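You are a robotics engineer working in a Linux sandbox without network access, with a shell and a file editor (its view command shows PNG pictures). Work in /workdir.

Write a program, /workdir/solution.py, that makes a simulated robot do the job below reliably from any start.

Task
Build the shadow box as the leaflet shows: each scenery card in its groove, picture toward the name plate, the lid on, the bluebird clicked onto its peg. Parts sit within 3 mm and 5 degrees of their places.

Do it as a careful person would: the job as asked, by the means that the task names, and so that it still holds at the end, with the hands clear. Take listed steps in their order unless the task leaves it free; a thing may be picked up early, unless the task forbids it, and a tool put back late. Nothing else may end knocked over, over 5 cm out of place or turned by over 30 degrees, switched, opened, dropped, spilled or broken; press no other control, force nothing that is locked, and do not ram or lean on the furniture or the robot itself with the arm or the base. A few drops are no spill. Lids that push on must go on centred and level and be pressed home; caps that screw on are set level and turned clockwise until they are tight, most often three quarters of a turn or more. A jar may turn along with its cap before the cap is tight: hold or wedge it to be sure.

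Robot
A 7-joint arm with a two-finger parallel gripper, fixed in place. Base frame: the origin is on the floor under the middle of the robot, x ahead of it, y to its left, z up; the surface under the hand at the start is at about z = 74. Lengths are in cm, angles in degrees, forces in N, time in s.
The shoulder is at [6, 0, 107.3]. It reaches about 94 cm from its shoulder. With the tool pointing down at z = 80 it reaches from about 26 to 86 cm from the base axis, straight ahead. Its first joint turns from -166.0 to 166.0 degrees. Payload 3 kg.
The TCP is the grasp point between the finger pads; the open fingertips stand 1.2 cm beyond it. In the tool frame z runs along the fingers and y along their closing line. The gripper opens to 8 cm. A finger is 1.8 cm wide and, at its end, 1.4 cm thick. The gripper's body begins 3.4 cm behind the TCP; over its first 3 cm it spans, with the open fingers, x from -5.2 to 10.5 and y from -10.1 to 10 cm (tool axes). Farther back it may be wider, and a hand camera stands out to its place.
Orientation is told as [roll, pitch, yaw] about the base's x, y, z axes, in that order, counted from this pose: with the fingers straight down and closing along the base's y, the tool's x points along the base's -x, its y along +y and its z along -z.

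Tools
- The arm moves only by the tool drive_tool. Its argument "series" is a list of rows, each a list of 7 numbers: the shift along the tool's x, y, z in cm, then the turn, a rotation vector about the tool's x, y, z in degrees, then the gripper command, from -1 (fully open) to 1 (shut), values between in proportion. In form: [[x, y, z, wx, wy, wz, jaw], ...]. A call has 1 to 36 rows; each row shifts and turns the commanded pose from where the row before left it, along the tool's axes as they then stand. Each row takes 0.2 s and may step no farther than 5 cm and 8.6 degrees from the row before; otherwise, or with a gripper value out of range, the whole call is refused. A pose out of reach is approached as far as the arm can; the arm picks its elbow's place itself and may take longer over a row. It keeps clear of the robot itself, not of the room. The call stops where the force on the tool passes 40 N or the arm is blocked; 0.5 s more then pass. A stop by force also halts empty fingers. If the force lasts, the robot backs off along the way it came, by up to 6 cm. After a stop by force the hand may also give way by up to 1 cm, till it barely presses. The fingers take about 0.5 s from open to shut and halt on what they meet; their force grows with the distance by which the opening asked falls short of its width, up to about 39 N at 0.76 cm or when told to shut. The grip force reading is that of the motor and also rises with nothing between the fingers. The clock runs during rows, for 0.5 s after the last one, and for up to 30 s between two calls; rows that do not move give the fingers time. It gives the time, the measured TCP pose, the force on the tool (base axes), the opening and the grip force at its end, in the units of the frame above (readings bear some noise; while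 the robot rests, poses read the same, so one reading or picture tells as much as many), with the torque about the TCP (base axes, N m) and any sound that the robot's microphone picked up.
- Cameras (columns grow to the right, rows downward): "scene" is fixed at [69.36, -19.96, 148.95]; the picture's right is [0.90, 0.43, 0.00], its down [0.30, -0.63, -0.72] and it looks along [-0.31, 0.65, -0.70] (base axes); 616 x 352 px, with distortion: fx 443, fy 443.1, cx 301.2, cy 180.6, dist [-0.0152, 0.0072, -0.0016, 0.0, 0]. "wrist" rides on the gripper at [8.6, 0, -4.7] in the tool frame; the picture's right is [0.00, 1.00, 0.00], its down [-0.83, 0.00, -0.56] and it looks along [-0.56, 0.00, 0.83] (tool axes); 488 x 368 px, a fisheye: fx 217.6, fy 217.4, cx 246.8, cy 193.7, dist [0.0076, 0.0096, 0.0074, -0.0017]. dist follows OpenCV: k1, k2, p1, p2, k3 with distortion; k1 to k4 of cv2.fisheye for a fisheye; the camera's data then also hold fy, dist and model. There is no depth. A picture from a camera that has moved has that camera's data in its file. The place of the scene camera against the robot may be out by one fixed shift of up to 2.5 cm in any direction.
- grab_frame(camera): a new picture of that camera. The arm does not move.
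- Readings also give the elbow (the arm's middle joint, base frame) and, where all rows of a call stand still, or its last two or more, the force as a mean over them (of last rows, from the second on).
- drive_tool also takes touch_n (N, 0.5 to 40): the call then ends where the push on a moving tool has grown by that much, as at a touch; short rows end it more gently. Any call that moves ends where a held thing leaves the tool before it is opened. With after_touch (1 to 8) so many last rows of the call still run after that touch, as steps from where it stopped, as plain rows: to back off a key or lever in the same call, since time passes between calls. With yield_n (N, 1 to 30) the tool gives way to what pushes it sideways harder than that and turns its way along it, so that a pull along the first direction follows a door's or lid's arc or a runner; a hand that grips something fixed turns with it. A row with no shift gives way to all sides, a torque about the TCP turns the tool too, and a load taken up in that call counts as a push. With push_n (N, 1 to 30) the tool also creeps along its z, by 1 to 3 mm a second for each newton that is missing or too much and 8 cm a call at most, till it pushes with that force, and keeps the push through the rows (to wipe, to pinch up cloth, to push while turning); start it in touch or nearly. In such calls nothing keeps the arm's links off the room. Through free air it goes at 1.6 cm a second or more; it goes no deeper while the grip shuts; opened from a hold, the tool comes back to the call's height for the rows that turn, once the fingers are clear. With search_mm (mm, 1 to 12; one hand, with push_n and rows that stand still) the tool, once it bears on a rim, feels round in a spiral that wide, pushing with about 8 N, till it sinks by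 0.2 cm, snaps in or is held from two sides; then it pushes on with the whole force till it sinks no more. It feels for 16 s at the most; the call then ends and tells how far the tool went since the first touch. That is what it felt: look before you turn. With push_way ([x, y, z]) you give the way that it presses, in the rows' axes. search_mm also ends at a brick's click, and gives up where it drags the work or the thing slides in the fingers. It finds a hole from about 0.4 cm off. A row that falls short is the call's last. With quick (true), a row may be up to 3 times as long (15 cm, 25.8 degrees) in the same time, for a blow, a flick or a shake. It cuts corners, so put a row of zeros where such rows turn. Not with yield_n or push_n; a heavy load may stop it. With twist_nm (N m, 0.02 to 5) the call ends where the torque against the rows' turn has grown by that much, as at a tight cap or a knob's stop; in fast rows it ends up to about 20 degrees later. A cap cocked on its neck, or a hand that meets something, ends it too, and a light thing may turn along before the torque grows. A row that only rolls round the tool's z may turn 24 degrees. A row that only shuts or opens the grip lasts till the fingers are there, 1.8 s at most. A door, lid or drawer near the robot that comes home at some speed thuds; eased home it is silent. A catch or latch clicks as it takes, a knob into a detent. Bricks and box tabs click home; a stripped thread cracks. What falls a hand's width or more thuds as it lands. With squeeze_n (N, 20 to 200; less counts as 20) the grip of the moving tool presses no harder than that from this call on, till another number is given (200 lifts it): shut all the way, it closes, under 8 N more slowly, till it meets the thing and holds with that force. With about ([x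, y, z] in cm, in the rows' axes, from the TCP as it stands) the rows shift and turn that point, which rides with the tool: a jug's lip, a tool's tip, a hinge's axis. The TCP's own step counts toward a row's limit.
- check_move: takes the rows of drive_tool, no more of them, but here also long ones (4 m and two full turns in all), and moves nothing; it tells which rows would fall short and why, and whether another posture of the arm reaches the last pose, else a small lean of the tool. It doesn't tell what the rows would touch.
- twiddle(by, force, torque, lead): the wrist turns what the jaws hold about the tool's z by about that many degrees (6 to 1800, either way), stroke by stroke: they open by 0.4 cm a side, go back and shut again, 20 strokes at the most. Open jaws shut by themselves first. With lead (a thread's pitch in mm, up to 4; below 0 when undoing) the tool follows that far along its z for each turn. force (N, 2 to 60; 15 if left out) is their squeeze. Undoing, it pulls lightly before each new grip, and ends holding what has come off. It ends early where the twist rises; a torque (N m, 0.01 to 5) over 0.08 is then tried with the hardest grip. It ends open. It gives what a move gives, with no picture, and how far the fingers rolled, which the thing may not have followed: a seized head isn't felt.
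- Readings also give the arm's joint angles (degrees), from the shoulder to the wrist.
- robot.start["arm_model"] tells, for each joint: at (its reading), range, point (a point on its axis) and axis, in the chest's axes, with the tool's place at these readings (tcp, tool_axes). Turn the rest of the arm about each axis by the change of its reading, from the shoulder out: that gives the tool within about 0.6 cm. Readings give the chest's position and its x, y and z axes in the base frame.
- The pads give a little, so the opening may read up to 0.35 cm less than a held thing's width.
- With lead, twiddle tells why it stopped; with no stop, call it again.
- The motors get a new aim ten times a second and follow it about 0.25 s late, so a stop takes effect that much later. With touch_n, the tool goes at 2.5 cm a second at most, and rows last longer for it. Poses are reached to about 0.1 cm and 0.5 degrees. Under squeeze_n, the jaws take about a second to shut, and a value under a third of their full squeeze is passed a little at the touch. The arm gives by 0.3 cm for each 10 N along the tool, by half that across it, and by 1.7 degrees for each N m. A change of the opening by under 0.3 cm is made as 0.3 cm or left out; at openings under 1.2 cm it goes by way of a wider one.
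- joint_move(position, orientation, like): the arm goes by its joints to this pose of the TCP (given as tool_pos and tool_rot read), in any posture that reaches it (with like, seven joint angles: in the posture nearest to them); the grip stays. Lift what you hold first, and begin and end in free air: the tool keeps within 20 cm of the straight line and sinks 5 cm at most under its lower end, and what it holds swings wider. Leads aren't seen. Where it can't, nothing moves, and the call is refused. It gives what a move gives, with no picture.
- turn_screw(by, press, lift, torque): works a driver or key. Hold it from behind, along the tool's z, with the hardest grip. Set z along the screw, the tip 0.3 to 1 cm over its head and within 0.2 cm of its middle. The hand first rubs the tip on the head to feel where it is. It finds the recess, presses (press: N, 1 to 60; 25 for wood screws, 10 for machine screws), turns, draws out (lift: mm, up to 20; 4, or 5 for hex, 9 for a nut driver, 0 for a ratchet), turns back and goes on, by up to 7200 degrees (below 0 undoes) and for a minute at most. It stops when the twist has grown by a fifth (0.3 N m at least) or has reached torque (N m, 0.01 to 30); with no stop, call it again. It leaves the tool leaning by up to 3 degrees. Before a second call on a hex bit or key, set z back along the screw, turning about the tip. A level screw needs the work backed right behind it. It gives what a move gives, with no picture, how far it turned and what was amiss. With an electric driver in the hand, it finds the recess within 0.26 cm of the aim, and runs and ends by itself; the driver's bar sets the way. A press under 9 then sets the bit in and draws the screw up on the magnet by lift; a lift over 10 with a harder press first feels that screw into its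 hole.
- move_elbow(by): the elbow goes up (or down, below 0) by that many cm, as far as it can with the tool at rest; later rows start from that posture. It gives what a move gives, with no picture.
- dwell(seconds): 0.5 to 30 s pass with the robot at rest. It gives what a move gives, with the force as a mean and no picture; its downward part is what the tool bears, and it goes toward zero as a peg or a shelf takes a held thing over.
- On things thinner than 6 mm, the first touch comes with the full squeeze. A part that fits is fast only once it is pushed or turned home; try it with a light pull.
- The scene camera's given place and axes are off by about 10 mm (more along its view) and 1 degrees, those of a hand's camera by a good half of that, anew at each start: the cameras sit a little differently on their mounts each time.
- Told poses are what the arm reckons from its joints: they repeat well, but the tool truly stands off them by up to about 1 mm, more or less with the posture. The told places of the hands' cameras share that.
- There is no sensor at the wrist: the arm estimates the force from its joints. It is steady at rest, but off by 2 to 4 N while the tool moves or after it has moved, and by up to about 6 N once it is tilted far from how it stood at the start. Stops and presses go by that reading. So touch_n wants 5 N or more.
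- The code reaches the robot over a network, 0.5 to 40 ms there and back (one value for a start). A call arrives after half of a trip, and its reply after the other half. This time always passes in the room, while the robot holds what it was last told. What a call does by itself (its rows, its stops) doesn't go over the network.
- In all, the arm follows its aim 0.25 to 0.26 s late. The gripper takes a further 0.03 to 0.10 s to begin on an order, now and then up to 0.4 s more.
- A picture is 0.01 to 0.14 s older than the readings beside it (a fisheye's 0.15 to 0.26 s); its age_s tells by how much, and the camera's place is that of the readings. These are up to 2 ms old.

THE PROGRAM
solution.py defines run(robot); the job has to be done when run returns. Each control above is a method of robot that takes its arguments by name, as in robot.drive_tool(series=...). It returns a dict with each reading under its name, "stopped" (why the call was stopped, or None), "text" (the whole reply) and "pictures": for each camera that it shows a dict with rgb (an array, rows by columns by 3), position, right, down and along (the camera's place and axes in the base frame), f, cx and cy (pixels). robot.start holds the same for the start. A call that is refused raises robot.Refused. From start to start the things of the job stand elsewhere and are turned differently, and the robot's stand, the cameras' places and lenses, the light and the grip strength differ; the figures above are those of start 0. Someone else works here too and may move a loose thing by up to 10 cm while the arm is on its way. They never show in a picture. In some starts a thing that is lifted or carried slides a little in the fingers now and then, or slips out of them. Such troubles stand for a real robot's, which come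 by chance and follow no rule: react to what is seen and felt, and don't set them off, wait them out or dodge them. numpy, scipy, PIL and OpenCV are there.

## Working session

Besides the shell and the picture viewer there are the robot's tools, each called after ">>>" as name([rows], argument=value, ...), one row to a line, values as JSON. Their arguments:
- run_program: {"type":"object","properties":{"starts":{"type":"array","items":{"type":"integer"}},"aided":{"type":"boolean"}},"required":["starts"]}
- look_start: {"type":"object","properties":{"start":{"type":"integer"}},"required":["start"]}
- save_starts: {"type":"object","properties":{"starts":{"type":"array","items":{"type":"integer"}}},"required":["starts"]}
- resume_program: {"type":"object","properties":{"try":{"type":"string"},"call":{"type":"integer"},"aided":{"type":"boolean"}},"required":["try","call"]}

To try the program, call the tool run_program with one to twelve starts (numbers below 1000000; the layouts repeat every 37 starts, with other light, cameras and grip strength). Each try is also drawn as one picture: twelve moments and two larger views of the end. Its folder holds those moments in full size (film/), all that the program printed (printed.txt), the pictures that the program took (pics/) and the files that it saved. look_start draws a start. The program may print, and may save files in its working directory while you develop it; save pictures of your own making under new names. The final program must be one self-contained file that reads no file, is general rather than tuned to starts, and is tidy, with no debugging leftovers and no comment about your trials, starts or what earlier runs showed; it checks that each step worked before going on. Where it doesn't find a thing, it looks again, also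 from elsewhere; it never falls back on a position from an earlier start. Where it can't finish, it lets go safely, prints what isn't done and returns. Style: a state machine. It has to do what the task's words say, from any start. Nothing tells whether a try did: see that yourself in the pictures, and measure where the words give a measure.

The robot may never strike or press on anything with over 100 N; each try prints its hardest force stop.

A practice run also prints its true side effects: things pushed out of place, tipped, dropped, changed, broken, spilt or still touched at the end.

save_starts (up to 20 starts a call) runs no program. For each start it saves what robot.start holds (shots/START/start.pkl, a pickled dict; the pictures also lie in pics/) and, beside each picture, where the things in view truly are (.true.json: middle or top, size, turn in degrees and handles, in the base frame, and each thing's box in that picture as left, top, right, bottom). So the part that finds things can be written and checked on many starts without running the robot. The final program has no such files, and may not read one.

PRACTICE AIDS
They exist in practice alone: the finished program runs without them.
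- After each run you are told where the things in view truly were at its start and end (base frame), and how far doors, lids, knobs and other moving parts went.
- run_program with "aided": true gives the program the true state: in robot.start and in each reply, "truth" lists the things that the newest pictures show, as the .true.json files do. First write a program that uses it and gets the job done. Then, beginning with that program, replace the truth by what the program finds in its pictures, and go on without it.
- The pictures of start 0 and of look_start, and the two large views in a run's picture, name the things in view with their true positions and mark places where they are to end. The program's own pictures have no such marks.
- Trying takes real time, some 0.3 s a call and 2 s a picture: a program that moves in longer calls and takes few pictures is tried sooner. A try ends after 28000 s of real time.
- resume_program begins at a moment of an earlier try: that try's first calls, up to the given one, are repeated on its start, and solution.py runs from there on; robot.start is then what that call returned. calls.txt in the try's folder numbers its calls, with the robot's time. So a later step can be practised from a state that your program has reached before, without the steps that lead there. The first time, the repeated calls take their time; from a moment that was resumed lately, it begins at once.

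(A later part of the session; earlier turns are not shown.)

```bash
cd /workdir; cat src/50_match.py src/60_arm.py
```

```text
# ---------------------------------------------------------------- matching shapes to pictures

Sighting = namedtuple("Sighting", "pose score count")
Edges = namedtuple("Edges", "spots pixels normals weights expected")


def match_edges(view, shape, place, reach, screens):
    """For each edge spot in sight, the likeliest picture edge within reach pixels across it."""
    eye = apply(inverse(place), view.eye)
    index = shape.visible(eye)
    index = index[view.shows(apply(place, shape.spots[index]), screens)]
    spots = shape.spots[index]
    pixels = view.pixels(apply(place, spots))
    along = view.pixels(apply(place, spots + 0.02 * shape.tangents[index])) - pixels
    along /= np.linalg.norm(along, axis=1, keepdims=True) + 1e-9
    across = np.c_[-along[:, 1], along[:, 0]]
    before, after = (paint(shape.solids, eye, view.rays(pixels + d * across) @ place[:3, :3], place[2, :3])
                     for d in (-0.7, 0.7))
    outline = np.isnan(before[:, 0]) != np.isnan(after[:, 0])
    change = np.nan_to_num(after - before)
    useful = outline | (np.linalg.norm(change, axis=1) > 20)
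    spots, pixels, along, across, before, after, outline, change = (
        a[useful] for a in (spots, pixels, along, across, before, after, outline, change))

    steps = np.arange(-reach - 2, reach + 2.01, 0.5)
    line = pixels[:, None] + across[:, None] * steps[:, None]
    profile = sum(view.sample(line + d * along[:, None]) for d in (-1, 0, 1)) / 3
    slope = profile[:, 4:-2] - profile[:, 2:-4]
    change /= np.linalg.norm(change, axis=1, keepdims=True) + 1e-9
    strength = np.where(outline[:, None], np.linalg.norm(slope, axis=-1), np.einsum("nsc,nc->ns", slope, change))
    # On an outline the background is unknown, but the inner side should look more like the thing.
    own = np.nan_to_num(np.fmax(before, after))[:, None]
    likeness = unlikeness(profile[:, 6:], own) - unlikeness(profile[:, :-6], own)
    likeness *= np.where(np.isnan(after[:, :1]), 1, -1)
    belief = np.where(outline[:, None], np.clip(0.7 + 4 * likeness, 0.2, 1), 1)
    steps = steps[3:-3]
    merit = np.minimum(strength, 35) * belief * np.exp(-0.5 * (steps / (0.7 * reach)) ** 2)
    middle = strength[:, 1:-1]
    merit = np.where((middle >= strength[:, :-2]) & (middle > strength[:, 2:]) & (middle > 4), merit[:, 1:-1], 0)
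    row, best = np.arange(len(spots)), merit.argmax(1) + 1
    a, b, c = (strength[row, best + d] for d in (-1, 0, 1))
    offset = steps[best] + 0.25 * (a - c) / np.minimum(a - 2 * b + c, -1e-6)
    found = merit.max(1) > 0
    weights = np.minimum(b / 20, 1) * belief[row, best]
    return Edges(spots[found], (pixels + across * offset[:, None])[found], across[found], weights[found], len(spots))


def fit(shape, start, views, leeway, reaches=(5, 3, 2, 2), screens=(), mount_leeway=None):
    """Moves the shape from its start until its edges lie on those of the pictures.

    leeway holds the spread expected along and about the shape's axes. With mount_leeway the
    camera's seat on the hand is solved for too, and left in the views. The score is the share
    of the expected edges that the pictures bear out.
    """
    spread = np.array([*leeway, *(mount_leeway or ())], float)
    x, mount = np.zeros(len(spread)), views[0].mount

    def placed(x):
        if mount_leeway:
            for view in views:
                view.mount = mount @ nudge(x[6:])
        return start @ nudge(x[:6])

    def misses(x):
        place = placed(x)
        return np.concatenate([np.sum((view.pixels(apply(place, e.spots)) - e.pixels) * e.normals, 1)
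                               for view, e in zip(views, edges)])

    for reach in reaches:
        place = placed(x)
        edges = [match_edges(view, shape, place, reach, screens) for view in views]
        weights, miss = np.concatenate([e.weights for e in edges]), misses(x)
        slopes = np.stack([(misses(x + 1e-3 * axis) - miss) / 1e-3 for axis in np.eye(len(x))], 1)
        step = np.zeros(len(x))
        for _ in range(8):
            w = weights / (1 + ((miss + slopes @ step) / max(0.4, reach / 4)) ** 2)
            step = -np.linalg.solve(slopes.T @ (slopes * w[:, None]) + np.diag(spread ** -2.0),
                                    slopes.T @ (w * miss) + x / spread ** 2)
        x = x + step
    expected = sum(e.expected for e in edges)
    score = np.sum(np.minimum(2 * weights, 1) * (np.abs(misses(x)) < 0.8)) / max(expected, 1)
    return Sighting(placed(x), float(score), expected)


class Plan:
    """A grid of points on a level plane, for looking at pictures as if from straight above."""

    def __init__(self, place, half_length, half_width, cell):
        self.place, self.cell = place, cell
        self.xs, self.ys = np.arange(-half_length, half_length, cell), np.arange(-half_width, half_width, cell)
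        x, y = np.meshgrid(self.xs, self.ys)
        self.points = apply(place, np.stack([x, y, 0 * x], -1))

    def picture(self, view, screens=()):
        return view.sample(view.pixels(self.points)), view.shows(self.points, screens)

    def pose_at(self, row, column, yaw):
        return self.place @ flat(self.xs[column], self.ys[row], 0, yaw)


def correlate(image, kernel):
    return cv2.filter2D(np.float32(image), -1, np.float32(kernel), borderType=cv2.BORDER_CONSTANT)


def peaks(scores, plan, yaws, count, apart):
    """The poses of the best scores (by yaw, row and column), each well apart from the others."""
    scores, out, cells = scores.copy(), [], int(apart / plan.cell)
    for _ in range(count):
        k, row, column = np.unravel_index(scores.argmax(), scores.shape)
        out.append(plan.pose_at(row, column, yaws[k]))
        near = np.abs(wrap(2 * (yaws - yaws[k]))) < 40
        scores[near, max(row - cells, 0):row + cells + 1, max(column - cells, 0):column + cells + 1] = -np.inf
    return out


def search_board(views):
    """Where a board-sized patch is much bluer than the table round it."""
    plan = Plan(shift(30, 0, TABLE_LEVEL + BOARD_THICKNESS), 110, 130, 1.5)
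    x, y = np.meshgrid(*[np.arange(-36, 37) * plan.cell] * 2)
    yaws = np.arange(0, 180, 3.0)
    scores = np.zeros((len(yaws), *plan.points.shape[:2]))
    for view in views:
        rgb, seen = plan.picture(view)
        blue = np.log((rgb[..., 2] + 12) / (rgb[..., 0] + 12))
        seen &= rgb.sum(-1) > 60
        for k, yaw in enumerate(np.radians(yaws)):
            outside = np.maximum(np.abs(x * np.cos(yaw) + y * np.sin(yaw)) - BOARD_LENGTH / 2,
                                 np.abs(y * np.cos(yaw) - x * np.sin(yaw)) - BOARD_WIDTH / 2)
            means, shares = [], []
            for band in ((outside < 0) & (outside > -6), (outside > 0) & (outside < 4)):
                shares.append(correlate(seen, band / band.sum()))
                means.append(correlate(blue * seen, band / band.sum()) / np.maximum(shares[-1], 0.05))
            scores[k] += (means[0] - means[1]) * np.minimum(*shares)
    distance = np.linalg.norm(plan.points[..., :2], axis=-1)
    scores[:, (distance < 35) | (distance > 95)] = -np.inf
    return peaks(scores, plan, yaws, 1, 0)[0]


def search_outline(shape, level, views, area, half_length, half_width, count, screens=()):
    """Likely poses, up to a half turn, of a shape that stands on the area: by its edges at one level."""
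    plan = Plan(area @ shift(z=level), half_length + 13, half_width + 13, 0.3)
    field, weight = 0, 1e-6
    for view in views:
        rgb, seen = plan.picture(view, screens)
        slope = cv2.Sobel(rgb, cv2.CV_32F, 1, 0) / 8 + 1j * cv2.Sobel(rgb, cv2.CV_32F, 0, 1) / 8
        doubled = np.sum(slope ** 2, -1)
        trust = seen / np.sum((plan.points - view.eye) ** 2, -1) ** 2 * 1e6
        field, weight = field + trust * doubled / (np.abs(doubled) + 150), weight + trust
    field = [cv2.GaussianBlur(np.float32(part(field / weight)), None, 0.8) for part in (np.real, np.imag)]
    chosen = shape.usable & (np.abs(shape.spots[:, 2] - level) < 0.01)
    spots, tangents = shape.spots[chosen] @ [1, 1j, 0], shape.tangents[chosen] @ [1, 1j, 0]
    yaws, scores = np.arange(0, 180, 3.0), []
    for spin in np.exp(1j * np.radians(yaws)):
        kernel, cells = np.zeros((91, 91), complex), spots * spin / plan.cell
        np.add.at(kernel, (np.rint(cells.imag).astype(int) + 45, np.rint(cells.real).astype(int) + 45),
                  -(tangents * spin) ** 2)
        scores.append(correlate(field[0], kernel.real) + correlate(field[1], kernel.imag))
    scores = np.array(scores)
    scores[:, np.abs(plan.ys) > half_width] = scores[:, :, np.abs(plan.xs) > half_length] = -np.inf
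    return [place @ shift(z=-level) for place in peaks(scores, plan, yaws, count, 2.0)]


def best_of(sightings):
    return max(sightings, key=lambda s: s.score * min(s.count, 60))


def fit_held_card(view, card, colour):
    """The pose of a card in the fingers, which shows edge-on: from that line, and from where the line ends."""
    seen = fit(HELD_CARD_SHAPES[colour], card, [view], (0.01, 0.15, 0.01, 1, 0.01, 1), (4, 3, 2))
    slides = np.arange(-2, 2.01, 0.02)
    corners = grid(np.sign(apply(inverse(card), view.eye)[0]) * CARD_WIDTH / 2 + slides, 0, 0)
    scale = norm(np.diff(view.pixels(apply(seen.pose, corners[100] + grid(0, 0, (0, 0.1)))), axis=0)) / 0.1
    pixels = view.pixels(apply(seen.pose, corners[:, None] + grid(0, 0, np.arange(-5.5, 6) / scale)))
    across = view.sample(pixels[:, :, None] + grid((-6, -2, -1, 0, 1, 2, 6), 0, 0)[:, :2])
    unlike = unlikeness(across, CARD_COLOURS[colour])
    present = np.clip((np.minimum(unlike[..., 0], unlike[..., -1]) - unlike[..., 1:-1].min(-1)) / 0.15, 0, 1)
    clear = present[:, 7:].mean(1) - present[:, :5].mean(1)
    rough = np.argmax(clear - 0.1 * np.abs(slides))
    middle = across[:, :, 1:-1].mean(2)
    step = np.linalg.norm(middle[:, 6:8].mean(1) - middle[:, 4:6].mean(1), axis=-1)
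    slide = slides[np.argmax(step * (np.abs(slides - slides[rough]) < 0.2))]
    return Sighting(seen.pose @ shift(x=slide * (clear[rough] > 0.5)), seen.score, seen.count)


def card_evidence(view, colour, board, screens):
    """A picture of 1 where this card shows and -1 where it does not.

    A card's back is as pale as the frame, the leaflet and the room, so it counts for less in front of those.
    """
    bench = np.min([unlikeness(view.rgb, c) for c in (MAT, TABLE, WOOD, WALNUT)], axis=0)
    front = np.min([unlikeness(view.rgb, np.multiply(CARD_COLOURS[colour], k)) for k in (1, 1.4)], axis=0)
    front, back = (np.clip(12 * (np.minimum(bench, most) - unlike), -1, 1)
                   for unlike, most in ((front, 0.45), (unlikeness(view.rgb, CARD_BACK_LIT), 0.2)))
    rows, columns = front.shape
    ground = view.on_level(grid(np.arange(0, columns, 3), np.arange(0, rows, 3), 0)[:, :2], board[2, 3])
    plain = view.shows(ground, screens) & np.all(np.abs(apply(inverse(board), ground)[:, :2]) < (50, 19), axis=1)
    plain = cv2.erode(np.uint8(plain).reshape(-1, len(front[0, ::3])), np.ones((3, 3)))
    plain = cv2.resize(plain, (columns, rows), interpolation=cv2.INTER_NEAREST)
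    return np.float32(np.maximum(front, np.minimum(back, 0.2 + plain)))


def search_card(colour, views, board, spot, screens):
    """Likely poses of a card that lies or leans anyhow near the spot: random ones, bred for a good match."""
    cell, count, kept, random = 0.5, 3000, 80, np.random.default_rng(len(views))
    span, levels = np.arange(-22, 22, cell), np.arange(-1.5, 15, cell)
    points = grid(span, span, levels) + (*spot[:2], board[2, 3])
    votes = np.mean([view.sample(view.pixels(points), card_evidence(view, colour, board, screens))
                     * view.shows(points, screens) for view in views], axis=0)
    votes[np.any(np.abs(apply(inverse(board), points)[:, :2]) > (52, 22), axis=1)] = 0
    field = np.pad(votes.reshape(len(span), len(span), -1).transpose(1, 0, 2), 1)
    odds = np.exp(8 * votes.astype(float))

    probes = grid(np.arange(-7, 7.1), 0, np.arange(-0.6, 11, 0.93))
    solid = inside(pierced_card(colour), probes)
    weights = np.where(solid, 1 / solid.sum(), -0.6 / (~solid).sum())
    probes -= CARD_MIDDLE

    out = []
    for tip, scatter in ((90, 6), (90, 6), (90, 20), (90, 50), (45, 15), (45, 15), (10, 10), (10, 10)):
        turns = Rotation.from_rotvec(random.choice((-tip, tip), (count, 1)) * (1, 0, 0), degrees=True)
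        turns = Rotation.from_rotvec(random.uniform(0, 360, (count, 1)) * UP, degrees=True) * turns
        turns = Rotation.from_rotvec(random.normal(0, scatter, (count, 3)) * (1, 1, 0), degrees=True) * turns
        places = points[random.choice(len(points), count, p=odds / odds.sum())]
        places = places - turns.apply(random.choice(probes[solid], count))
        for spread in np.geomspace(1.5, 0.15, 15):
            cells = (probes @ turns.as_matrix().transpose(0, 2, 1) + places[:, None] - points[0]) / cell + 1.5
            cells = np.clip(cells.astype(int), 0, np.array(field.shape) - 1)
            parents = np.tile(np.argsort(-field[tuple(cells.transpose(2, 0, 1))] @ weights)[:kept], 11)
            noise = random.normal(0, spread, (len(parents), 6))
            noise[:kept] = 0
            places = places[parents] + noise[:, :3]
            turns = Rotation.from_rotvec(10 * noise[:, 3:], degrees=True) * turns[parents]
        out.append(pose(places[0], turns[0].as_matrix()) @ pose(-CARD_MIDDLE))
    return out


def right_way_round(colour, card, before, views, screens):
    """Of the four poses with this outline, the one that the card's face and scenery bear out.

    Where they tell little, it is the one that has turned least from how the card stood before.
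    """
    probes = grid(np.linspace(-6, 6, 31), 0, np.linspace(0.65, 9.35, 26))
    border, solid = on_card_border(probes), inside(pierced_card(colour), probes)
    telling = solid != solid.reshape(31, 26)[::-1, ::-1].ravel()

    def merit(place):
        total, weight = 0, 0.3
        for view in views:
            points = apply(place, probes)
            rgb, seen = view.sample(view.pixels(points)), view.shows(points, screens)
            if np.sum(seen & border) > 20:
                facing = -unit(apply(inverse(place), view.eye) - CARD_MIDDLE)[1]
                face = np.median(rgb[seen & border], axis=0)
                coloured = np.clip(5 * (unlikeness(face, CARD_BACK_LIT) - unlikeness(face, CARD_COLOURS[colour])), -1, 1)
                alike = np.clip(1 - np.linalg.norm(rgb - face, axis=1) / 70, 0, 1)
                scenery = np.sum((alike * (2 * solid - 1))[seen & telling]) / (np.sum(seen & telling) + 10)
                total, weight = total + facing * coloured + 3 * abs(facing) * scenery, weight + abs(facing)
        return total / weight + 0.15 * place[:3, 0] @ before[:3, 0]

    middle = card @ pose(CARD_MIDDLE)
    return max([card, *(middle @ turn(*axis) @ pose(-CARD_MIDDLE) for axis in 180 * np.eye(3))], key=merit)


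def fit_loose_card(colour, start, before, views, screens):
    for _ in range(2):
        start = right_way_round(colour, start, before, views, screens)
        seen = fit(WHOLE_CARD_SHAPES[colour], start, views, (1, 1, 1, 8, 8, 8), (6, 4, 3, 2, 2), screens)
        start = seen.pose
    return seen


# ---------------------------------------------------------------- the arm


class Setback(Exception):
    """A step did not work as it should."""


class Arm:
    """Moves of the tool. Each is planned from the measured pose, which takes out steady errors."""

    WRIST_BACK, WRIST_ASIDE, STRETCH = 20.7, 8.8, 71.2
    ROLL_MIDDLE, ROLL_PLAY = -45.0, 168.0

    def __init__(self, robot):
        self.robot = robot
        self.sounds, self.from_camera = [], []
        self.note(robot.start)
        self.jaw = float(np.clip(1 - self.width / 4, -1, 1))
        self.shoulder = np.add(robot.start["chest position"], robot.start["arm_model"]["point"][0])

    def note(self, reading):
        turned = Rotation.from_euler("xyz", reading["tool_rot"], degrees=True).as_matrix()
        self.reading, self.tool, self.width = reading, pose(reading["tool_pos"], turned @ DOWN), reading["width"]
        self.sounds.append(str(reading.get("heard", "")))

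    def heard(self, *words):
        return any(word in sound for word in words for sound in self.sounds)

    def steady(self, camera):
        """The told pose of the wrist camera bears less noise than the tool's own reading."""
        self.from_camera.append(difference(camera, self.tool))
        self.tool = camera @ nudge(np.mean(self.from_camera, axis=0))

    # ---- reach

    def azimuth(self, point):
        return np.degrees(np.arctan2(point[1] - self.shoulder[1], point[0] - self.shoulder[0]))

    def stretch(self, T):
        """How far the wrist is from the shoulder at this pose of the tool."""
        x, y, z = apply(inverse(T), self.shoulder) + (0, 0, self.WRIST_BACK)
        return np.hypot(np.hypot(x, y) - self.WRIST_ASIDE, z)

    def roll(self, T):
        """About how far the last joint is from the middle of its range at this pose."""
        x, y, _ = apply(inverse(T), self.shoulder + 20 * UP)
        return wrap(np.degrees(np.arctan2(-y, x)) - self.ROLL_MIDDLE)

    def reaches(self, *poses):
        return all(self.stretch(T) < self.STRETCH and abs(self.roll(T)) < self.ROLL_PLAY for T in poses)

    def manages(self, poses):
        """Asks the robot whether it can follow these poses from where it is."""
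        rows = self.rows_through(poses[::-(len(poses) // 36 + 1)][::-1])
        return "every row is in reach" in self.robot.check_move(series=rows)["text"]

    # ---- paths

    def axes_at(self, point, spin, tilt):
        """Tool axes by their spin and their tilt from straight down, as the shoulder faces the point."""
        return rotation((0, 0, self.azimuth(point))) @ rotation(tilt) @ rotation((0, 0, -spin)) @ DOWN

    def spin_and_tilt(self, T):
        """The reverse of axes_at; of the spins a full turn apart, the one that the last joint allows."""
        local = rotation((0, 0, -self.azimuth(T[:3, 3]))) @ T[:3, :3] @ DOWN
        _, _, z, w = Rotation.from_matrix(local).as_quat()
        joint = self.reading["joint angles"][6] if T is self.tool else self.ROLL_MIDDLE + self.roll(T)
        spin = joint + wrap(-2 * np.degrees(np.arctan2(z, w)) - joint)
        return np.r_[spin, rotation_vector(local @ rotation((0, 0, spin)))]

    def route(self, start, target, clearance, hull):
        """Up until the hull's points (in tool axes) are over the clearance, across, and down to the target."""
        first, last = (np.r_[T[:3, 3], self.spin_and_tilt(T)] for T in (start, target))
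        count = int(max(norm((last - first)[:3]) / 3.5, norm((last - first)[3:]) / 7)) + 2
        across = [pose(s[:3], self.axes_at(s[:3], s[3], s[4:])) for s in np.linspace(first, last, count)]
        level = clearance - min((hull @ T[2, :3]).min() for T in across)
        for T, height in zip(across, np.linspace(max(first[2], level), max(last[2], level), count)):
            T[2, 3] = height
        return self.lines(start, [*across, target])

    @staticmethod
    def lines(start, targets, step=3.8, swing=8.2):
        """Poses a row apart on the straight lines from the start through the targets."""
        poses = [start]
        for target in targets:
            begin = poses[-1]
            way, spin = target[:3, 3] - begin[:3, 3], difference(begin, target)[3:]
            count = int(np.ceil(max(norm(way) / step, norm(spin) / swing) - 1e-6))
            poses += [pose(begin[:3, 3] + way * t / count, begin[:3, :3] @ rotation(spin * t / count))
                      for t in range(1, count + 1)]
        return poses[1:] or [start]

    def slid(self, target, point=(0, 0, 0)):
        """The present orientation, placed so that a point (in tool axes) is where the target would put it."""
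        return pose(apply(target, point) - apply(self.tool, point)) @ self.tool

    def gaze(self, point, distance, spin=0.0, sideways=0.0, outward=0.0):
        """A tool pose in reach from which the wrist camera sees the point."""
        for more in range(0, 45, 5):
            axes = self.axes_at(point, spin, (sideways, -outward - more, 0))
            T = pose(point - axes @ (CAMERA_PLACE + distance * SIGHT_LINE), axes)
            if self.stretch(T) < self.STRETCH - 2.5:
                break
        return T

    # ---- moves

    def still(self, count):
        return [[0.0] * 6 + [self.jaw]] * count

    def rows_through(self, poses):
        return [[*map(float, difference(a, b)), self.jaw] for a, b in zip([self.tool, *poses], poses)]

    def drive(self, rows, **options):
        """Sends the rows; tells whether a touch that was asked for ended them."""
        for first in range(0, len(rows), 36):
            self.note(self.robot.drive_tool(series=rows[first:first + 36], **options))
            stopped = self.reading["stopped"]
            if stopped and "as much as was asked" in stopped:
                return True
            if stopped or "out of reach" in self.reading["text"]:
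                raise Setback(stopped or "a pose is out of reach")
        return False

    def follow(self, poses):
        self.drive(self.rows_through(poses) + self.still(2))
        miss = difference(poses[-1], self.tool)
        if norm(miss[:3]) > 1.5 or norm(miss[3:]) > 4:
            raise Setback("the arm fell short of its aim")

    def move(self, *targets, step=3.8):
        self.follow(self.lines(self.tool, targets, step))

    def rise(self, height):
        """Gently for the first stretch, where the fingers or their load are still among things."""
        gentle = self.lines(self.tool, [shift(z=min(height, 2)) @ self.tool], 0.7)
        self.follow(gentle + self.lines(gentle[-1], [shift(z=height) @ self.tool], 2.5))

    def feel(self, *targets, force=8.0, step=0.5):
        """Goes straight to the targets unless something is in the way; tells whether something is.

        The force is only an estimate, so a touch counts when it comes twice at one place.
        """
        before = None
        for _ in range(4):
            if not self.drive(self.rows_through(self.lines(self.tool, targets, step)), touch_n=force):
                return False
            if before is not None and norm(difference(before, self.tool)[:3]) < 0.25:
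                break
            before, targets = self.tool, targets[-1:]
        return True

    def press(self, force):
        """Presses straight down with about this force."""
        below = shift(z=-0.8 - 0.04 * force) @ self.tool
        self.drive(self.rows_through(self.lines(self.tool, [below], 0.12)), touch_n=force)

    def seek(self, millimetres):
        """Feels round for the opening under the load, and eases off again."""
        down = [float(v) for v in -self.tool[2, :3]]
        self.note(self.robot.drive_tool(series=self.still(10), push_n=9, search_mm=millimetres, push_way=down))
        self.drive(self.rows_through([shift(z=0.25) @ self.tool]) + self.still(2))

    def grip(self, opening, squeeze=200):
        self.jaw = float(1 - opening / 4)
        self.drive(self.still(5 if squeeze > 40 else 7), squeeze_n=squeeze)
```

```bash
cd /workdir; cat src/70_bench.py src/75_grips.py
```

```text
# ---------------------------------------------------------------- finding the things


def colours_at(views, points, screens=()):
    """The colours of those of the points that the views show."""
    seen = [view.sample(view.pixels(points[view.shows(points, screens)])) for view in views]
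    return np.vstack([np.zeros((0, 3)), *seen])


def bird_paint(rgb):
    """Masks of what looks like the bird's blue and like its orange."""
    red, blue, _ = np.moveaxis(tint(rgb), -1, 0)
    return (blue - red > 0.55) & (blue > 0.2), (red > 0.45) & (blue < -0.3) & (rgb[..., 0] > 110)


def face_costs(card, names, views, screens=()):
    """How unlike each of the named cards this one looks: as it is taken to stand, and turned round."""
    costs = np.zeros((2, len(names)))
    for face, side in enumerate((-1, 1)):
        band = apply(card, grid(np.arange(-5.5, 5.6, 0.5), side * 0.12, (9.0, 9.25, 9.5)))
        ways = [apply(inverse(card), view.eye) - (0, 0, CARD_HEIGHT) for view in views]
        facing = [view for view, way in zip(views, ways) if side * way[1] > 0.25 * norm(way)]
        colours = colours_at(facing, band, screens)
        if len(colours) > 10:
            seen = np.median(colours, axis=0)
            costs[face] += [unlikeness(seen, CARD_COLOURS[colour]) for colour in names]
            costs[1 - face] += unlikeness(seen, CARD_BACK)
    return costs


def plate_forward(frame, views):
    """Of the frame's two possible ways round, the one with the name plate where wood and brass show."""
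    def plate_likeness(place):
        points = apply(place, grid(np.arange(-5.5, 5.6, 0.5), (-9.9, -9.5, -9.1), 1.25))
        colours = colours_at(views, points, [(FRAME_BULK[:1], place)])
        likeness = unlikeness(colours, MAT) - np.minimum(unlikeness(colours, BRASS), unlikeness(colours, WALNUT))
        return np.sum(likeness) / (len(colours) + 10)

    return max((frame, frame @ turn(z=180)), key=plate_likeness)


def turned_like(place, before):
    """Of a pose and its half turn, the one nearer to how the thing stood before."""
    return max((place, place @ turn(z=180)), key=lambda T: T[:3, 0] @ before[:3, 0])


class Bench:
    """What is known of the things on the table, and the ways of looking for them."""

    def __init__(self, robot, arm):
        self.robot, self.arm = robot, arm
        self.gains, self.mount = np.ones(3), np.eye(4)
        self.board = self.frame = self.lid = self.bird = None
        self.waiting = {}  # colour: pose on the board, of the cards that are in their stands
        self.fallen = {}  # colour: last known pose, of the cards that are loose
        self.leads = []  # where to look for the bird, the likeliest place first
        self.placed = []  # the parts that are built in
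        self.load, self.held = [], np.eye(4)  # the solids in the hand, and their pose in the tool's axes

    # ---- getting about

    def obstacles(self, *but):
        cards = {**{colour: self.board @ place for colour, place in self.waiting.items()}, **self.fallen}
        things = {colour: ([card_solid(colour)], place) for colour, place in cards.items()}
        things.update(stands=(STAND_BULK, self.board), frame=(FRAME_SHELL + self.slotted(), self.frame),
                      lid=(LID_BULK, self.lid), bird=(BIRD_BULK, self.bird))
        return [thing for name, thing in things.items() if name not in but and thing[1] is not None]

    def slotted(self):
        """The cards that are in the frame, in its axes."""
        return [card_solid(colour, y, FRAME_FLOOR) for colour, y in zip(CARDS, GROOVES) if colour in self.placed]

    def room(self, solids, place, *but):
        """The least gap between these solids and the known things."""
        return min(gap(solids, place, *thing) for thing in [*self.obstacles(*but), (KEEP_OUT, self.board)])

    def route(self, start, target):
        tops = [apply(place, corners_of(solids))[:, 2].max() for solids, place in self.obstacles()]
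        hull = np.vstack([corners_of(whole_hand(8)), (0, 0, 3), *(apply(self.held, s.corners) for s in self.load)])
        return self.arm.route(start, target, max(self.board[2, 3] + FRAME_HEIGHT, *tops) + 2.5, hull)

    def go(self, target):
        """Takes the hand and its load to the target, over everything."""
        route = self.route(self.arm.tool, target)
        if self.trespasses(route):
            raise Setback("the way leads too far from the board")
        self.arm.follow(route)

    def trespasses(self, route):
        return any(gap(whole_hand(8), T, KEEP_OUT, self.board) < -1 for T in route[len(route) // 3:])

    def can_go(self, *targets):
        starts = [self.arm.tool, *targets]
        route = [T for start, target in zip(starts, targets) for T in self.route(start, target)]
        return not self.trespasses(route) and self.arm.manages(route)

    def mat_spots(self, margin):
        """Places on the mat that are this far inside its edges."""
        x, y = BOARD_LENGTH / 2 - margin, BOARD_WIDTH / 2 - margin
        return [self.board @ pose(point) for point in grid(np.linspace(-x, x, 19), np.linspace(-y, y, 5), 0)]

    # ---- pictures

    def look(self):
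        view = View(self.robot.grab_frame(camera="wrist")["pictures"]["wrist"], self.gains)
        self.arm.steady(view.told)
        view.mount, tool = self.mount, self.arm.tool
        view.screens = [(finger_solids(self.arm.width, 0.3) + palm_solids(0.3), tool), (self.load, tool @ self.held)]
        return view

    def look_from(self, target):
        self.go(target)
        return self.look()

    def overview(self, spin):
        spots = list(apply(self.board, BOARD_THIRDS))
        if norm(spots[0] - self.arm.tool[:3, 3]) > norm(spots[2] - self.arm.tool[:3, 3]):
            spots.reverse()
        return [self.look_from(self.arm.gaze(spot, 38, spin)) for spot in spots]

    def sweep(self):
        """Pictures of the table to either side of the hand, and one from the fixed camera."""
        views = [View(self.robot.grab_frame(camera="scene")["pictures"]["scene"], self.gains)]
        first = pose(self.robot.start["tool_pos"]) @ shift(z=6)
        for sideways in (-30, 30):
            views.append(self.look_from(first @ pose(axes=self.arm.axes_at(first[:3, 3], 0, (sideways, -20, 0)))))
        return views

    def balance(self, views):
        """Sets the colour gains so that the mat looks as it should."""
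        colours = colours_at(views, apply(self.board, grid(np.arange(-40, 41), np.arange(-14, 15), 0)))
        blue = tint(colours) @ (-1, 1, 0)
        gains = MAT / np.median(colours[blue > np.median(blue)], axis=0)
        self.gains = self.gains * gains
        for view in views:
            view.rgb *= np.float32(gains)

    # ---- the board and the cards

    def find_board(self, views):
        rough = search_board(views)
        best = best_of(fit(BOARD, rough @ turn(z=flip), views, (2, 2, 0.01, 0.01, 0.01, 3), (10, 7, 5, 3, 2))
                       for flip in (0, 180))
        best = fit(BOARD, best.pose, views, (2, 2, 0.05, 0.05, 0.05, 3), (14, 10, 7, 5, 3, 2), (), MOUNT_LEEWAY)
        if best.score < 0.3:
            raise Setback("the board is not in sight")
        self.board, self.mount = upright(best.pose), views[0].mount

    def track_board(self, views):
        def fitted(start):
            return fit(BOARD, start, views, (2, 2, 0.1, 0.1, 0.1, 3), (14, 10, 7, 5, 3, 2, 2), self.obstacles("stands"))

        seen = fitted(self.board)
        if seen.score < 0.6:
            seen = best_of([seen, fitted(seen.pose), fitted(turned_like(search_board(views), self.board))])
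        self.board = upright(seen.pose)

    def sort_cards(self, colours, stands):
        """Tells which of these cards is in which of these stands."""
        cards = [self.board @ stand for stand in stands]
        middle = np.mean([card[:3, 3] for card in cards], axis=0) + (0, 0, CARD_HEIGHT)
        views = [self.look_from(self.arm.gaze(middle, 30, 0, 0, 25))]
        screens = [([card_solid(CARDS[0])], card) for card in cards]
        costs = [face_costs(card, colours, views, screens).min(0) for card in cards]
        self.waiting = {colours[k]: stands[row] for row, k in zip(*linear_sum_assignment(costs))}

    def views_of(self, point, distance, spin):
        """Pictures of the point from above and from either side, each from as near as there is room."""
        views = []
        for sideways, outward in ((0, 0), (25, 10), (-25, 10)):
            tools = (self.arm.gaze(point, distance + more, spin, sideways, outward) for more in (0, 5, 10))
            tool = next((T for T in tools if self.room(whole_hand(8), T) > 2 and self.can_go(T)), None)
            views += [] if tool is None else [self.look_from(tool)]
        return views

    def could_rest(self, colour, card):
        """Whether the card would neither float there nor run through the table or another card."""
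        body = [card_solid(colour)]
        ground = gap(body, card, GROUND, self.board)
        cards = [*self.obstacles(colour, "stands", "frame", "lid", "bird"), (self.slotted(), self.frame)]
        return (min(ground, *(gap(body, card, *other) for other in cards)) > -0.4
                and min(ground, *(gap(body, card, *thing) for thing in self.obstacles(colour))) < 0.5)

    def sight_card(self, colour, views, spots):
        """The best fit of the loose card near these spots, be it in a stand, in a groove or anyhow."""
        before, screens = self.fallen[colour], self.obstacles(*self.fallen, "stands", "lid", "bird")
        slots = [self.board @ shift(x, y) for x, y in STANDS] + [self.groove(name) for name in CARDS]
        starts = [before, *(slot for slot in slots if norm((slot[:3, 3] - spots[0])[:2]) < 8)]
        starts += [start for spot in spots for start in search_card(colour, views, self.board, spot, screens)]
        seen = [fit_loose_card(colour, start, before, views, screens) for start in starts]
        return max((s for s in seen if self.could_rest(colour, s.pose)),
                   key=lambda s: s.score * min(s.count, 250), default=Sighting(before, 0.0, 0))

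    def search_card(self, colour, spin):
        """Looks for a loose card round where it was last, and then all over the board."""
        def close_sighting(card):
            middle = apply(card, CARD_MIDDLE)
            views = self.views_of(middle, 27, spin)
            return self.sight_card(colour, views, [middle]) if len(views) > 1 else Sighting(card, 0.0, 0)

        before = self.fallen[colour]
        seen = close_sighting(before)
        if seen.score < 0.5:
            seen = close_sighting(self.sight_card(colour, self.overview(spin), apply(self.board, BOARD_THIRDS)).pose)
        elif norm(apply(before, CARD_MIDDLE) - apply(seen.pose, CARD_MIDDLE)) > 8:
            seen = close_sighting(seen.pose)
        if seen.score < 0.5:
            raise Setback("the card is not in sight")
        above = gap([card_solid(colour)], seen.pose, GROUND, self.board)
        self.fallen[colour] = shift(z=-above * (abs(above) < 0.25)) @ seen.pose

    # ---- the frame

    def groove(self, colour):
        return self.frame @ shift(0, GROOVES[CARDS.index(colour)], FRAME_FLOOR)

    def fit_frame(self, start, views, leeway=(1, 1, 0.5, 0.5, 0.5, 4)):
        """The grooves repeat, so fits that start a groove further on compete with the plain one."""
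        FRAME.cover = ROUGH_FRAME.cover = self.slotted()
        screens = self.obstacles("frame", "stands", "lid", "bird")
        plain, *others = (fit(ROUGH_FRAME, start @ shift(y=y), views, leeway, (6, 4, 2), screens) for y in (0, -2.4, 2.4))
        best = best_of([plain._replace(score=plain.score + 0.04), *others])
        return fit(FRAME, best.pose, views, leeway, (3, 2, 2), screens)

    def search_frame(self, views):
        starts = search_outline(FRAME, FRAME_HEIGHT, views, self.board @ shift(x=18), 26, 20, 6)
        best = best_of(self.fit_frame(start, views) for start in starts)
        if best.score < 0.35:
            raise Setback("the frame is not in sight")
        self.frame = upright(plate_forward(best.pose, views) if self.frame is None else turned_like(best.pose, self.frame))

    def calibrate(self):
        """Looks at the frame from several sides to learn how the camera sits on the hand."""
        views = []
        for angles in ((0, 0, 0), (45, 20, 0), (45, -20, 0), (-45, 0, 20), (-135, -20, 0), (-135, 20, 0)):
            views.append(self.look_from(self.arm.gaze(apply(self.frame, (0, 0, 7)), 24, *angles)))
            single = self.fit_frame(self.frame, views[-1:])
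            if single.score < 0.5 or norm(difference(self.frame, single.pose)[:3]) > 2.5:
                raise Setback("the frame is not where it was")
            joint = fit(FRAME, self.frame if len(views) > 1 else single.pose, views, (1, 1, 0.5, 0.3, 0.3, 3),
                        (10, 6, 4, 2, 2), self.obstacles("frame", "stands", "lid", "bird"), MOUNT_LEEWAY)
            self.frame, self.mount = joint.pose, views[0].mount
        if joint.score < 0.65:
            raise Setback("the views of the frame do not agree")
        self.frame = upright(plate_forward(self.frame, views))

    def track_frame(self, view):
        """Brings the frame's pose up to date from a close view."""
        seen = self.fit_frame(self.frame, [view], (1, 1, 0.1, 0.03, 0.03, 4))
        if seen.score < 0.55 or norm(difference(self.frame, seen.pose)[:3]) > 1.0:
            raise Setback("the frame is not where it was")
        self.frame = upright(seen.pose)

    # ---- the lid

    def search_lid(self, views, heights):
        """Looks for the lid at these heights above the board."""
        screens = self.obstacles("lid", "bird", "stands", "frame")
        best = best_of(fit(LID, start, views, (1, 1, 0.5, 3, 3, 4), (6, 4, 3, 2), screens + self.screens_at(height))
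                       for height in heights
                       for start in search_outline(LID, LID_TOP, views, self.board @ shift(z=height), 55, 22, 4,
                                                   screens + self.screens_at(height)))
        if best.score < 0.45:
            raise Setback("the lid is not in sight")
        self.lid = best.pose

    def screens_at(self, height):
        return [(FRAME_BULK, self.frame)] if height < FRAME_HEIGHT / 2 else []

    def track_lid(self, view):
        screens = self.screens_at(self.lid[2, 3] - self.board[2, 3])
        if "bird" in self.placed:
            screens = [(BIRD_BULK, self.bird)]
        seen = fit(LID, self.lid, [view], (1, 1, 0.5, 3, 3, 4), (8, 5, 3, 2, 2), screens)
        if seen.score < 0.55:
            raise Setback("the lid is not where it was")
        self.lid = seen.pose

    def frame_under_lid(self):
        return turned_like(upright(self.lid) @ shift(z=-LID_SEAT), self.frame)

    # ---- the bird

    def bird_spots(self, views, plan, count):
        """Places on the plan where blue and orange paint lie side by side, the likeliest first."""
        total, weight = 0, 1e-6
        for view in views:
            rgb, seen = plan.picture(view, self.obstacles("bird", "stands", "lid"))
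            seen = cv2.erode(np.uint8(seen), np.ones((7, 7))).astype(bool)
            blue, orange = (cv2.GaussianBlur(np.float32(seen & mask), None, 5) for mask in bird_paint(rgb))
            trust = seen / np.sum((plan.points - view.eye) ** 2, -1)
            total, weight = total + trust * blue * np.sqrt(orange + 0.002), weight + trust
        return [spot[:3, 3] for spot in peaks((total / weight)[None], plan, np.zeros(1), count, 6.0)]

    def spot_bird(self, views):
        self.leads = self.bird_spots(views, Plan(self.board @ shift(x=20, z=1), 34, 22, 0.25), 3)
        self.bird = pose(self.leads[0] - UP)
        if "lid" in self.placed:
            self.leads.insert(1, apply(self.lid, (0, 0, LID_BLOCK + 2)))
            self.leads += self.bird_spots(views, Plan(self.lid @ shift(z=LID_TOP + 0.5), 10, 11, 0.25), 1)

    def expect_bird(self, place):
        self.bird, self.leads = place, [apply(place, (0, 0, 2))]

    def fit_bird(self, spot, views):
        """The pose of the bird near this spot, lying on either side or standing."""
        screens = self.obstacles("bird", "stands")
        normal, moment = np.zeros((3, 3)), np.zeros(3)
        for view in views:
            pixels = grid(np.arange(view.rgb.shape[1]), np.arange(view.rgb.shape[0]), 0)[:, :2]
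            points = view.on_level(pixels[np.logical_or(*bird_paint(view.rgb)).ravel()], spot[2] + 0.7)
            points = points[np.linalg.norm(points - spot, axis=1) < 5]
            points = points[view.shows(points, screens)]
            if len(points) < 100:
                return Sighting(pose(spot), 0.0, 0)
            ray = unit(points.mean(0) - view.eye)
            across = np.eye(3) - np.outer(ray, ray)
            normal, moment = normal + across, moment + across @ view.eye
        middle = np.linalg.solve(normal + 0.01 * np.eye(3), moment + 0.01 * spot)
        starts = [flat(*middle, yaw) @ turn(x=tilt) @ shift(z=-2.4) for yaw in range(0, 360, 20) for tilt in (99, -99, 0)]
        leeway = (0.5, 0.5, 0.5, 12, 12, 12)
        rough = sorted((fit(ROUGH_BIRD, start, views, leeway, (8, 5, 3), screens) for start in starts),
                       key=lambda s: -s.score)
        return best_of(fit(BIRD, s.pose, views, leeway, (5, 3, 2, 2), screens) for s in rough[:4])

    def look_at_bird(self, spot):
        """Two close views from as far apart as the things round it allow."""
        tools = [self.arm.gaze(spot, 22, spin, sideways, outward)
                 for spin in (0, -45, -90, 45, -135) for sideways in (-15, 0, 15) for outward in (0, 15)]
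        ring, back = spot + grid((-2.5, 2.5), (-2.5, 2.5), 0), inverse(self.frame)
        tools = [T for T in tools if self.arm.reaches(T) and self.room(whole_hand(8), T, "bird") > 2
                 and not hidden(FRAME_BULK[:1], apply(back @ T, CAMERA_PLACE), apply(back, ring)).any()]
        if not tools:
            return Sighting(pose(spot), 0.0, 0)
        pair = max(((a, b) for a in tools for b in tools), key=lambda pair: (
            min(norm(apply(pair[0], CAMERA_PLACE) - apply(pair[1], CAMERA_PLACE)), 14)
            - abs(self.arm.roll(pair[0]) - self.arm.roll(pair[1])) / 45
            - abs(self.arm.roll(pair[0]) - self.arm.roll(self.arm.tool)) / 90))
        return self.fit_bird(spot, [self.look_from(T) for T in pair])

    def search_bird(self):
        for spot in self.leads:
            seen = self.look_at_bird(spot)
            if seen.score > 0.55:
                self.bird = seen.pose
                return
        raise Setback("the bird is not in sight")


# ---------------------------------------------------------------- grips

LID_GRIP = shift(z=2.65)
BIRD_GRIP = shift(z=2.5)
CARD_TOP = shift(z=CARD_HEIGHT)
CARD_FACES = (0.06, 0.4)  # the widths that the fingers may read on a card
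SHUT = 0.03  # under this width the fingers hold nothing
NARROW = 1.25  # an opening at which the fingers fit between two other cards

# On a card in its stand, ever further from the plain grip: tip in the stand, way off centre, lean of the hand.
STAND_GRIPS = ((0, 0, 0), (0, 4, 12), (0, 4.5, 20), (0, 5.2, 32), (1.2, 5.4, 33), (2.2, 5.6, 34))

Grip = namedtuple("Grip", "cost tool held opening width")


def spin_of(held):
    return 180 * (held[0, 0] > 0)


def centred(held):
    """A flat thing's pose in the tool's axes once the pads have centred it and turned it parallel to themselves."""
    x, z = (held[:3, k] * (1, 0, 1) for k in (0, 2))
    return pose(held[:3, 3] * (1, 0, 1), Rotation.from_matrix(np.c_[x, np.cross(z, x), z]).as_matrix())


def is_plain(held):
    """Whether a card hangs straight from the middle of its upper edge."""
    x, _, z = apply(inverse(held), (0, 0, 0))
    return lean_of(held @ FLIP) < 3 and abs(x) < 1.0 and z < CARD_HEIGHT + 0.6


def by_faces(held):
    return abs(held[1, 1]) > 0.7


def lowest(solids, place):
    return apply(place, corners_of(solids))[:, 2].min()


def ground_under(points, board):
    """The level of the mat if any of the points is over it or nearly so, and else that of the table."""
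    over = np.all(np.abs(apply(inverse(board), points)[:, :2]) < (BOARD_LENGTH / 2 + 0.4, BOARD_WIDTH / 2 + 0.4), axis=1)
    return board[2, 3] - BOARD_THICKNESS * (not over.any())


def face_grips(colour, card):
    """Ways to take a loose card by its faces at the upper edge, the best first.

    The fingers may come at a skew from the side that looks up; the card then swings in between them.
    """
    side, grips = 1 if card[2, 1] > 0 else -1, []
    for skew, lean, offset, spin in product((0, 15, 25, 35, 45), (0, 15, -15, 30, -30, 45, -45), (0, 3, -3, 5.4, -5.4),
                                            (0, 180)):
        cover = 1.8 if skew == 0 or colour == "blue" else 1.1
        swing = turn(x=-side * skew)
        tool = (card @ CARD_TOP @ shift(x=offset, z=-cover / 2) @ swing @ turn(y=lean)
                @ shift(z=1.2 - cover / 2 * np.cos(np.radians(skew))) @ turn(z=spin) @ FLIP)
        held = centred(inverse(tool) @ card @ CARD_TOP @ swing @ inverse(CARD_TOP))
        tilt = lean_of(tool @ FLIP)
        if tilt < 76 and lean * offset >= 0:
            cost = skew / 15 + abs(lean) / 15 + abs(offset) / 3 + max(tilt - 45, 0) / 20
            width = cover * np.sin(np.radians(skew)) + CARD_THICKNESS / np.cos(np.radians(skew))
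            grips += [Grip(cost + (opening == NARROW) / 2, tool, held, opening, width)
                      for opening in ((2.4,) if skew else (2.4, NARROW))]
    return sorted(grips, key=lambda grip: grip.cost)


def swung(card, grip):
    """The tool's pose once the card has swung in between the fingers, about its lower edge."""
    return shift(z=0.5) @ pose(card[:3, 3], (grip.tool @ grip.held)[:3, :3]) @ inverse(grip.held)


def border_pinches(colour, card, board):
    """Ways to pinch a border of a lying card, one finger outside it and one in the window; the best first."""
    sites = [((x, 0, z), 0, CARD_STILE) for x in (-6, 6) for z in (2.6, 3.8, 5, 6.2, 7.4)]
    sites += [((x, 0, z), 2, CARD_RAIL) for x in (-4, -2, 0, 1.2, 4) for z in (0.65, 9.35)]
    normal, solids, grips = card[:3, 1] * np.sign(card[2, 1]), pierced_card(colour), []
    for (site, axis, width), lean, level in product(sites, (0, 20, -20, 35, -35, 45, -45), (True, False)):
        slope = np.degrees(np.arcsin(min(abs(card[2, axis]), 1)))
        if slope > 22 if level else not 12 < slope < 60:
            continue
        closing = unit(card[:3, axis] * (1, 1, not level))
        down = rotation(lean * closing) @ unit(closing * closing[2] - UP)
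        along = np.cross(closing, down)
        slant = np.degrees(np.arcsin(along @ normal))
        tip = 1.2 * down - 0.9 * along * np.clip(slant / 10, -1, 1)
        tool = pose(apply(card, site) - tip - 0.7 * normal, np.c_[along, closing, down])
        opening = width + 0.7
        tips = apply(tool, grid((-0.9, 0.9), (-opening / 2 - 1.4, opening / 2 + 1.4), 1.2))
        raised = max(ground_under(tips, board) - tips[:, 2].min(), 0)
        tool = shift(z=raised) @ tool
        if abs(slant) < 50 and raised < 0.75 and gap(finger_solids(opening), tool, solids, card) > 0.15:
            cost = abs(slant) / 15 + abs(lean) / 40 + norm(site - CARD_MIDDLE) / 3 + 2 * raised
            grips += [Grip(cost, T, inverse(T) @ card, opening, width) for T in (tool, tool @ turn(z=180))]
    return sorted(grips, key=lambda grip: grip.cost)


def perches(frame, card):
    """Where a card could lie across the frame's walls, with the same face up as now."""
    face = turn(z=180 * (card[2, 1] < 0))
    return [frame @ turn(z=end) @ shift(y=y, z=FRAME_HEIGHT + CARD_THICKNESS / 2) @ turn(x=90) @ face @ pose(-CARD_MIDDLE)
            for y in (-5.1, -2.5, 0, 2.5) for end in (0, 180)]


def resting(bird, held):
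    """The held bird's pose, raised or lowered until it or a finger is just over level zero."""
    fingers = lowest(finger_solids(7.5), bird @ inverse(held))
    return shift(z=-min(lowest(BIRD.solids, bird) - 0.1, fingers - 0.2)) @ bird


def standing(held):
    """The most upright rest that the hand can give the bird, from which it rocks onto its base; or None."""
    for tilt in sorted(range(-20, 21, 2), key=abs):
        bird = resting(turn(x=tilt), held)
        tool = bird @ inverse(held)
        if lowest(PALM + WRIST, tool) > 0.6 and lean_of(tool @ FLIP) < 60:
            return bird
    return None


def bird_pinches(bird, board):
    """Ways to take the lying bird.

    A hand that leans toward the head and pinches beak and tail can stand it up; any other can only move it.
    """
    along = unit(bird[:3, 0] * (1, 1, 0))
    head = np.cross(along, UP) * np.sign(np.cross(along, UP) @ bird[:3, 2])
    for middle, closing, toward, opening, widths in (((0, 0, BIRD_TIPS), along, head, 7.5, (4.0, 5.2)),
                                                     ((-0.3, 0, 1.5), head, along, 6.6, (2.4, 4.1))):
        middle = apply(bird, middle)
        for lean, side in product((-30, -15, 0, 15, 22, 28, 36, 44), (1, -1)):
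            down = -np.cos(np.radians(lean)) * UP - np.sin(np.radians(lean)) * toward
            axes = np.c_[np.cross(side * closing, down), side * closing, down]
            for height in np.arange(0.5, 1.6, 0.1):
                tool = pose(middle + height * UP, axes)
                if gap(finger_solids(opening) + finger_solids(widths[0]), tool, GROUND, board) > 0.17:
                    break
            overlap = BIRD_THICKNESS / 2 - height + np.abs(axes[2, ::2]) @ (0.9, 1.2)
            if overlap > 0.5 and lowest(PALM + WRIST, tool) > board[2, 3] + 0.6:
                held = inverse(tool) @ bird
                rest = standing(held)
                cost = (abs(lean) / 30 if rest is None else lean_of(rest) / 20 - 6) - 2 * min(overlap, 1.1)
                yield Grip(cost, tool, held, opening, widths)
```

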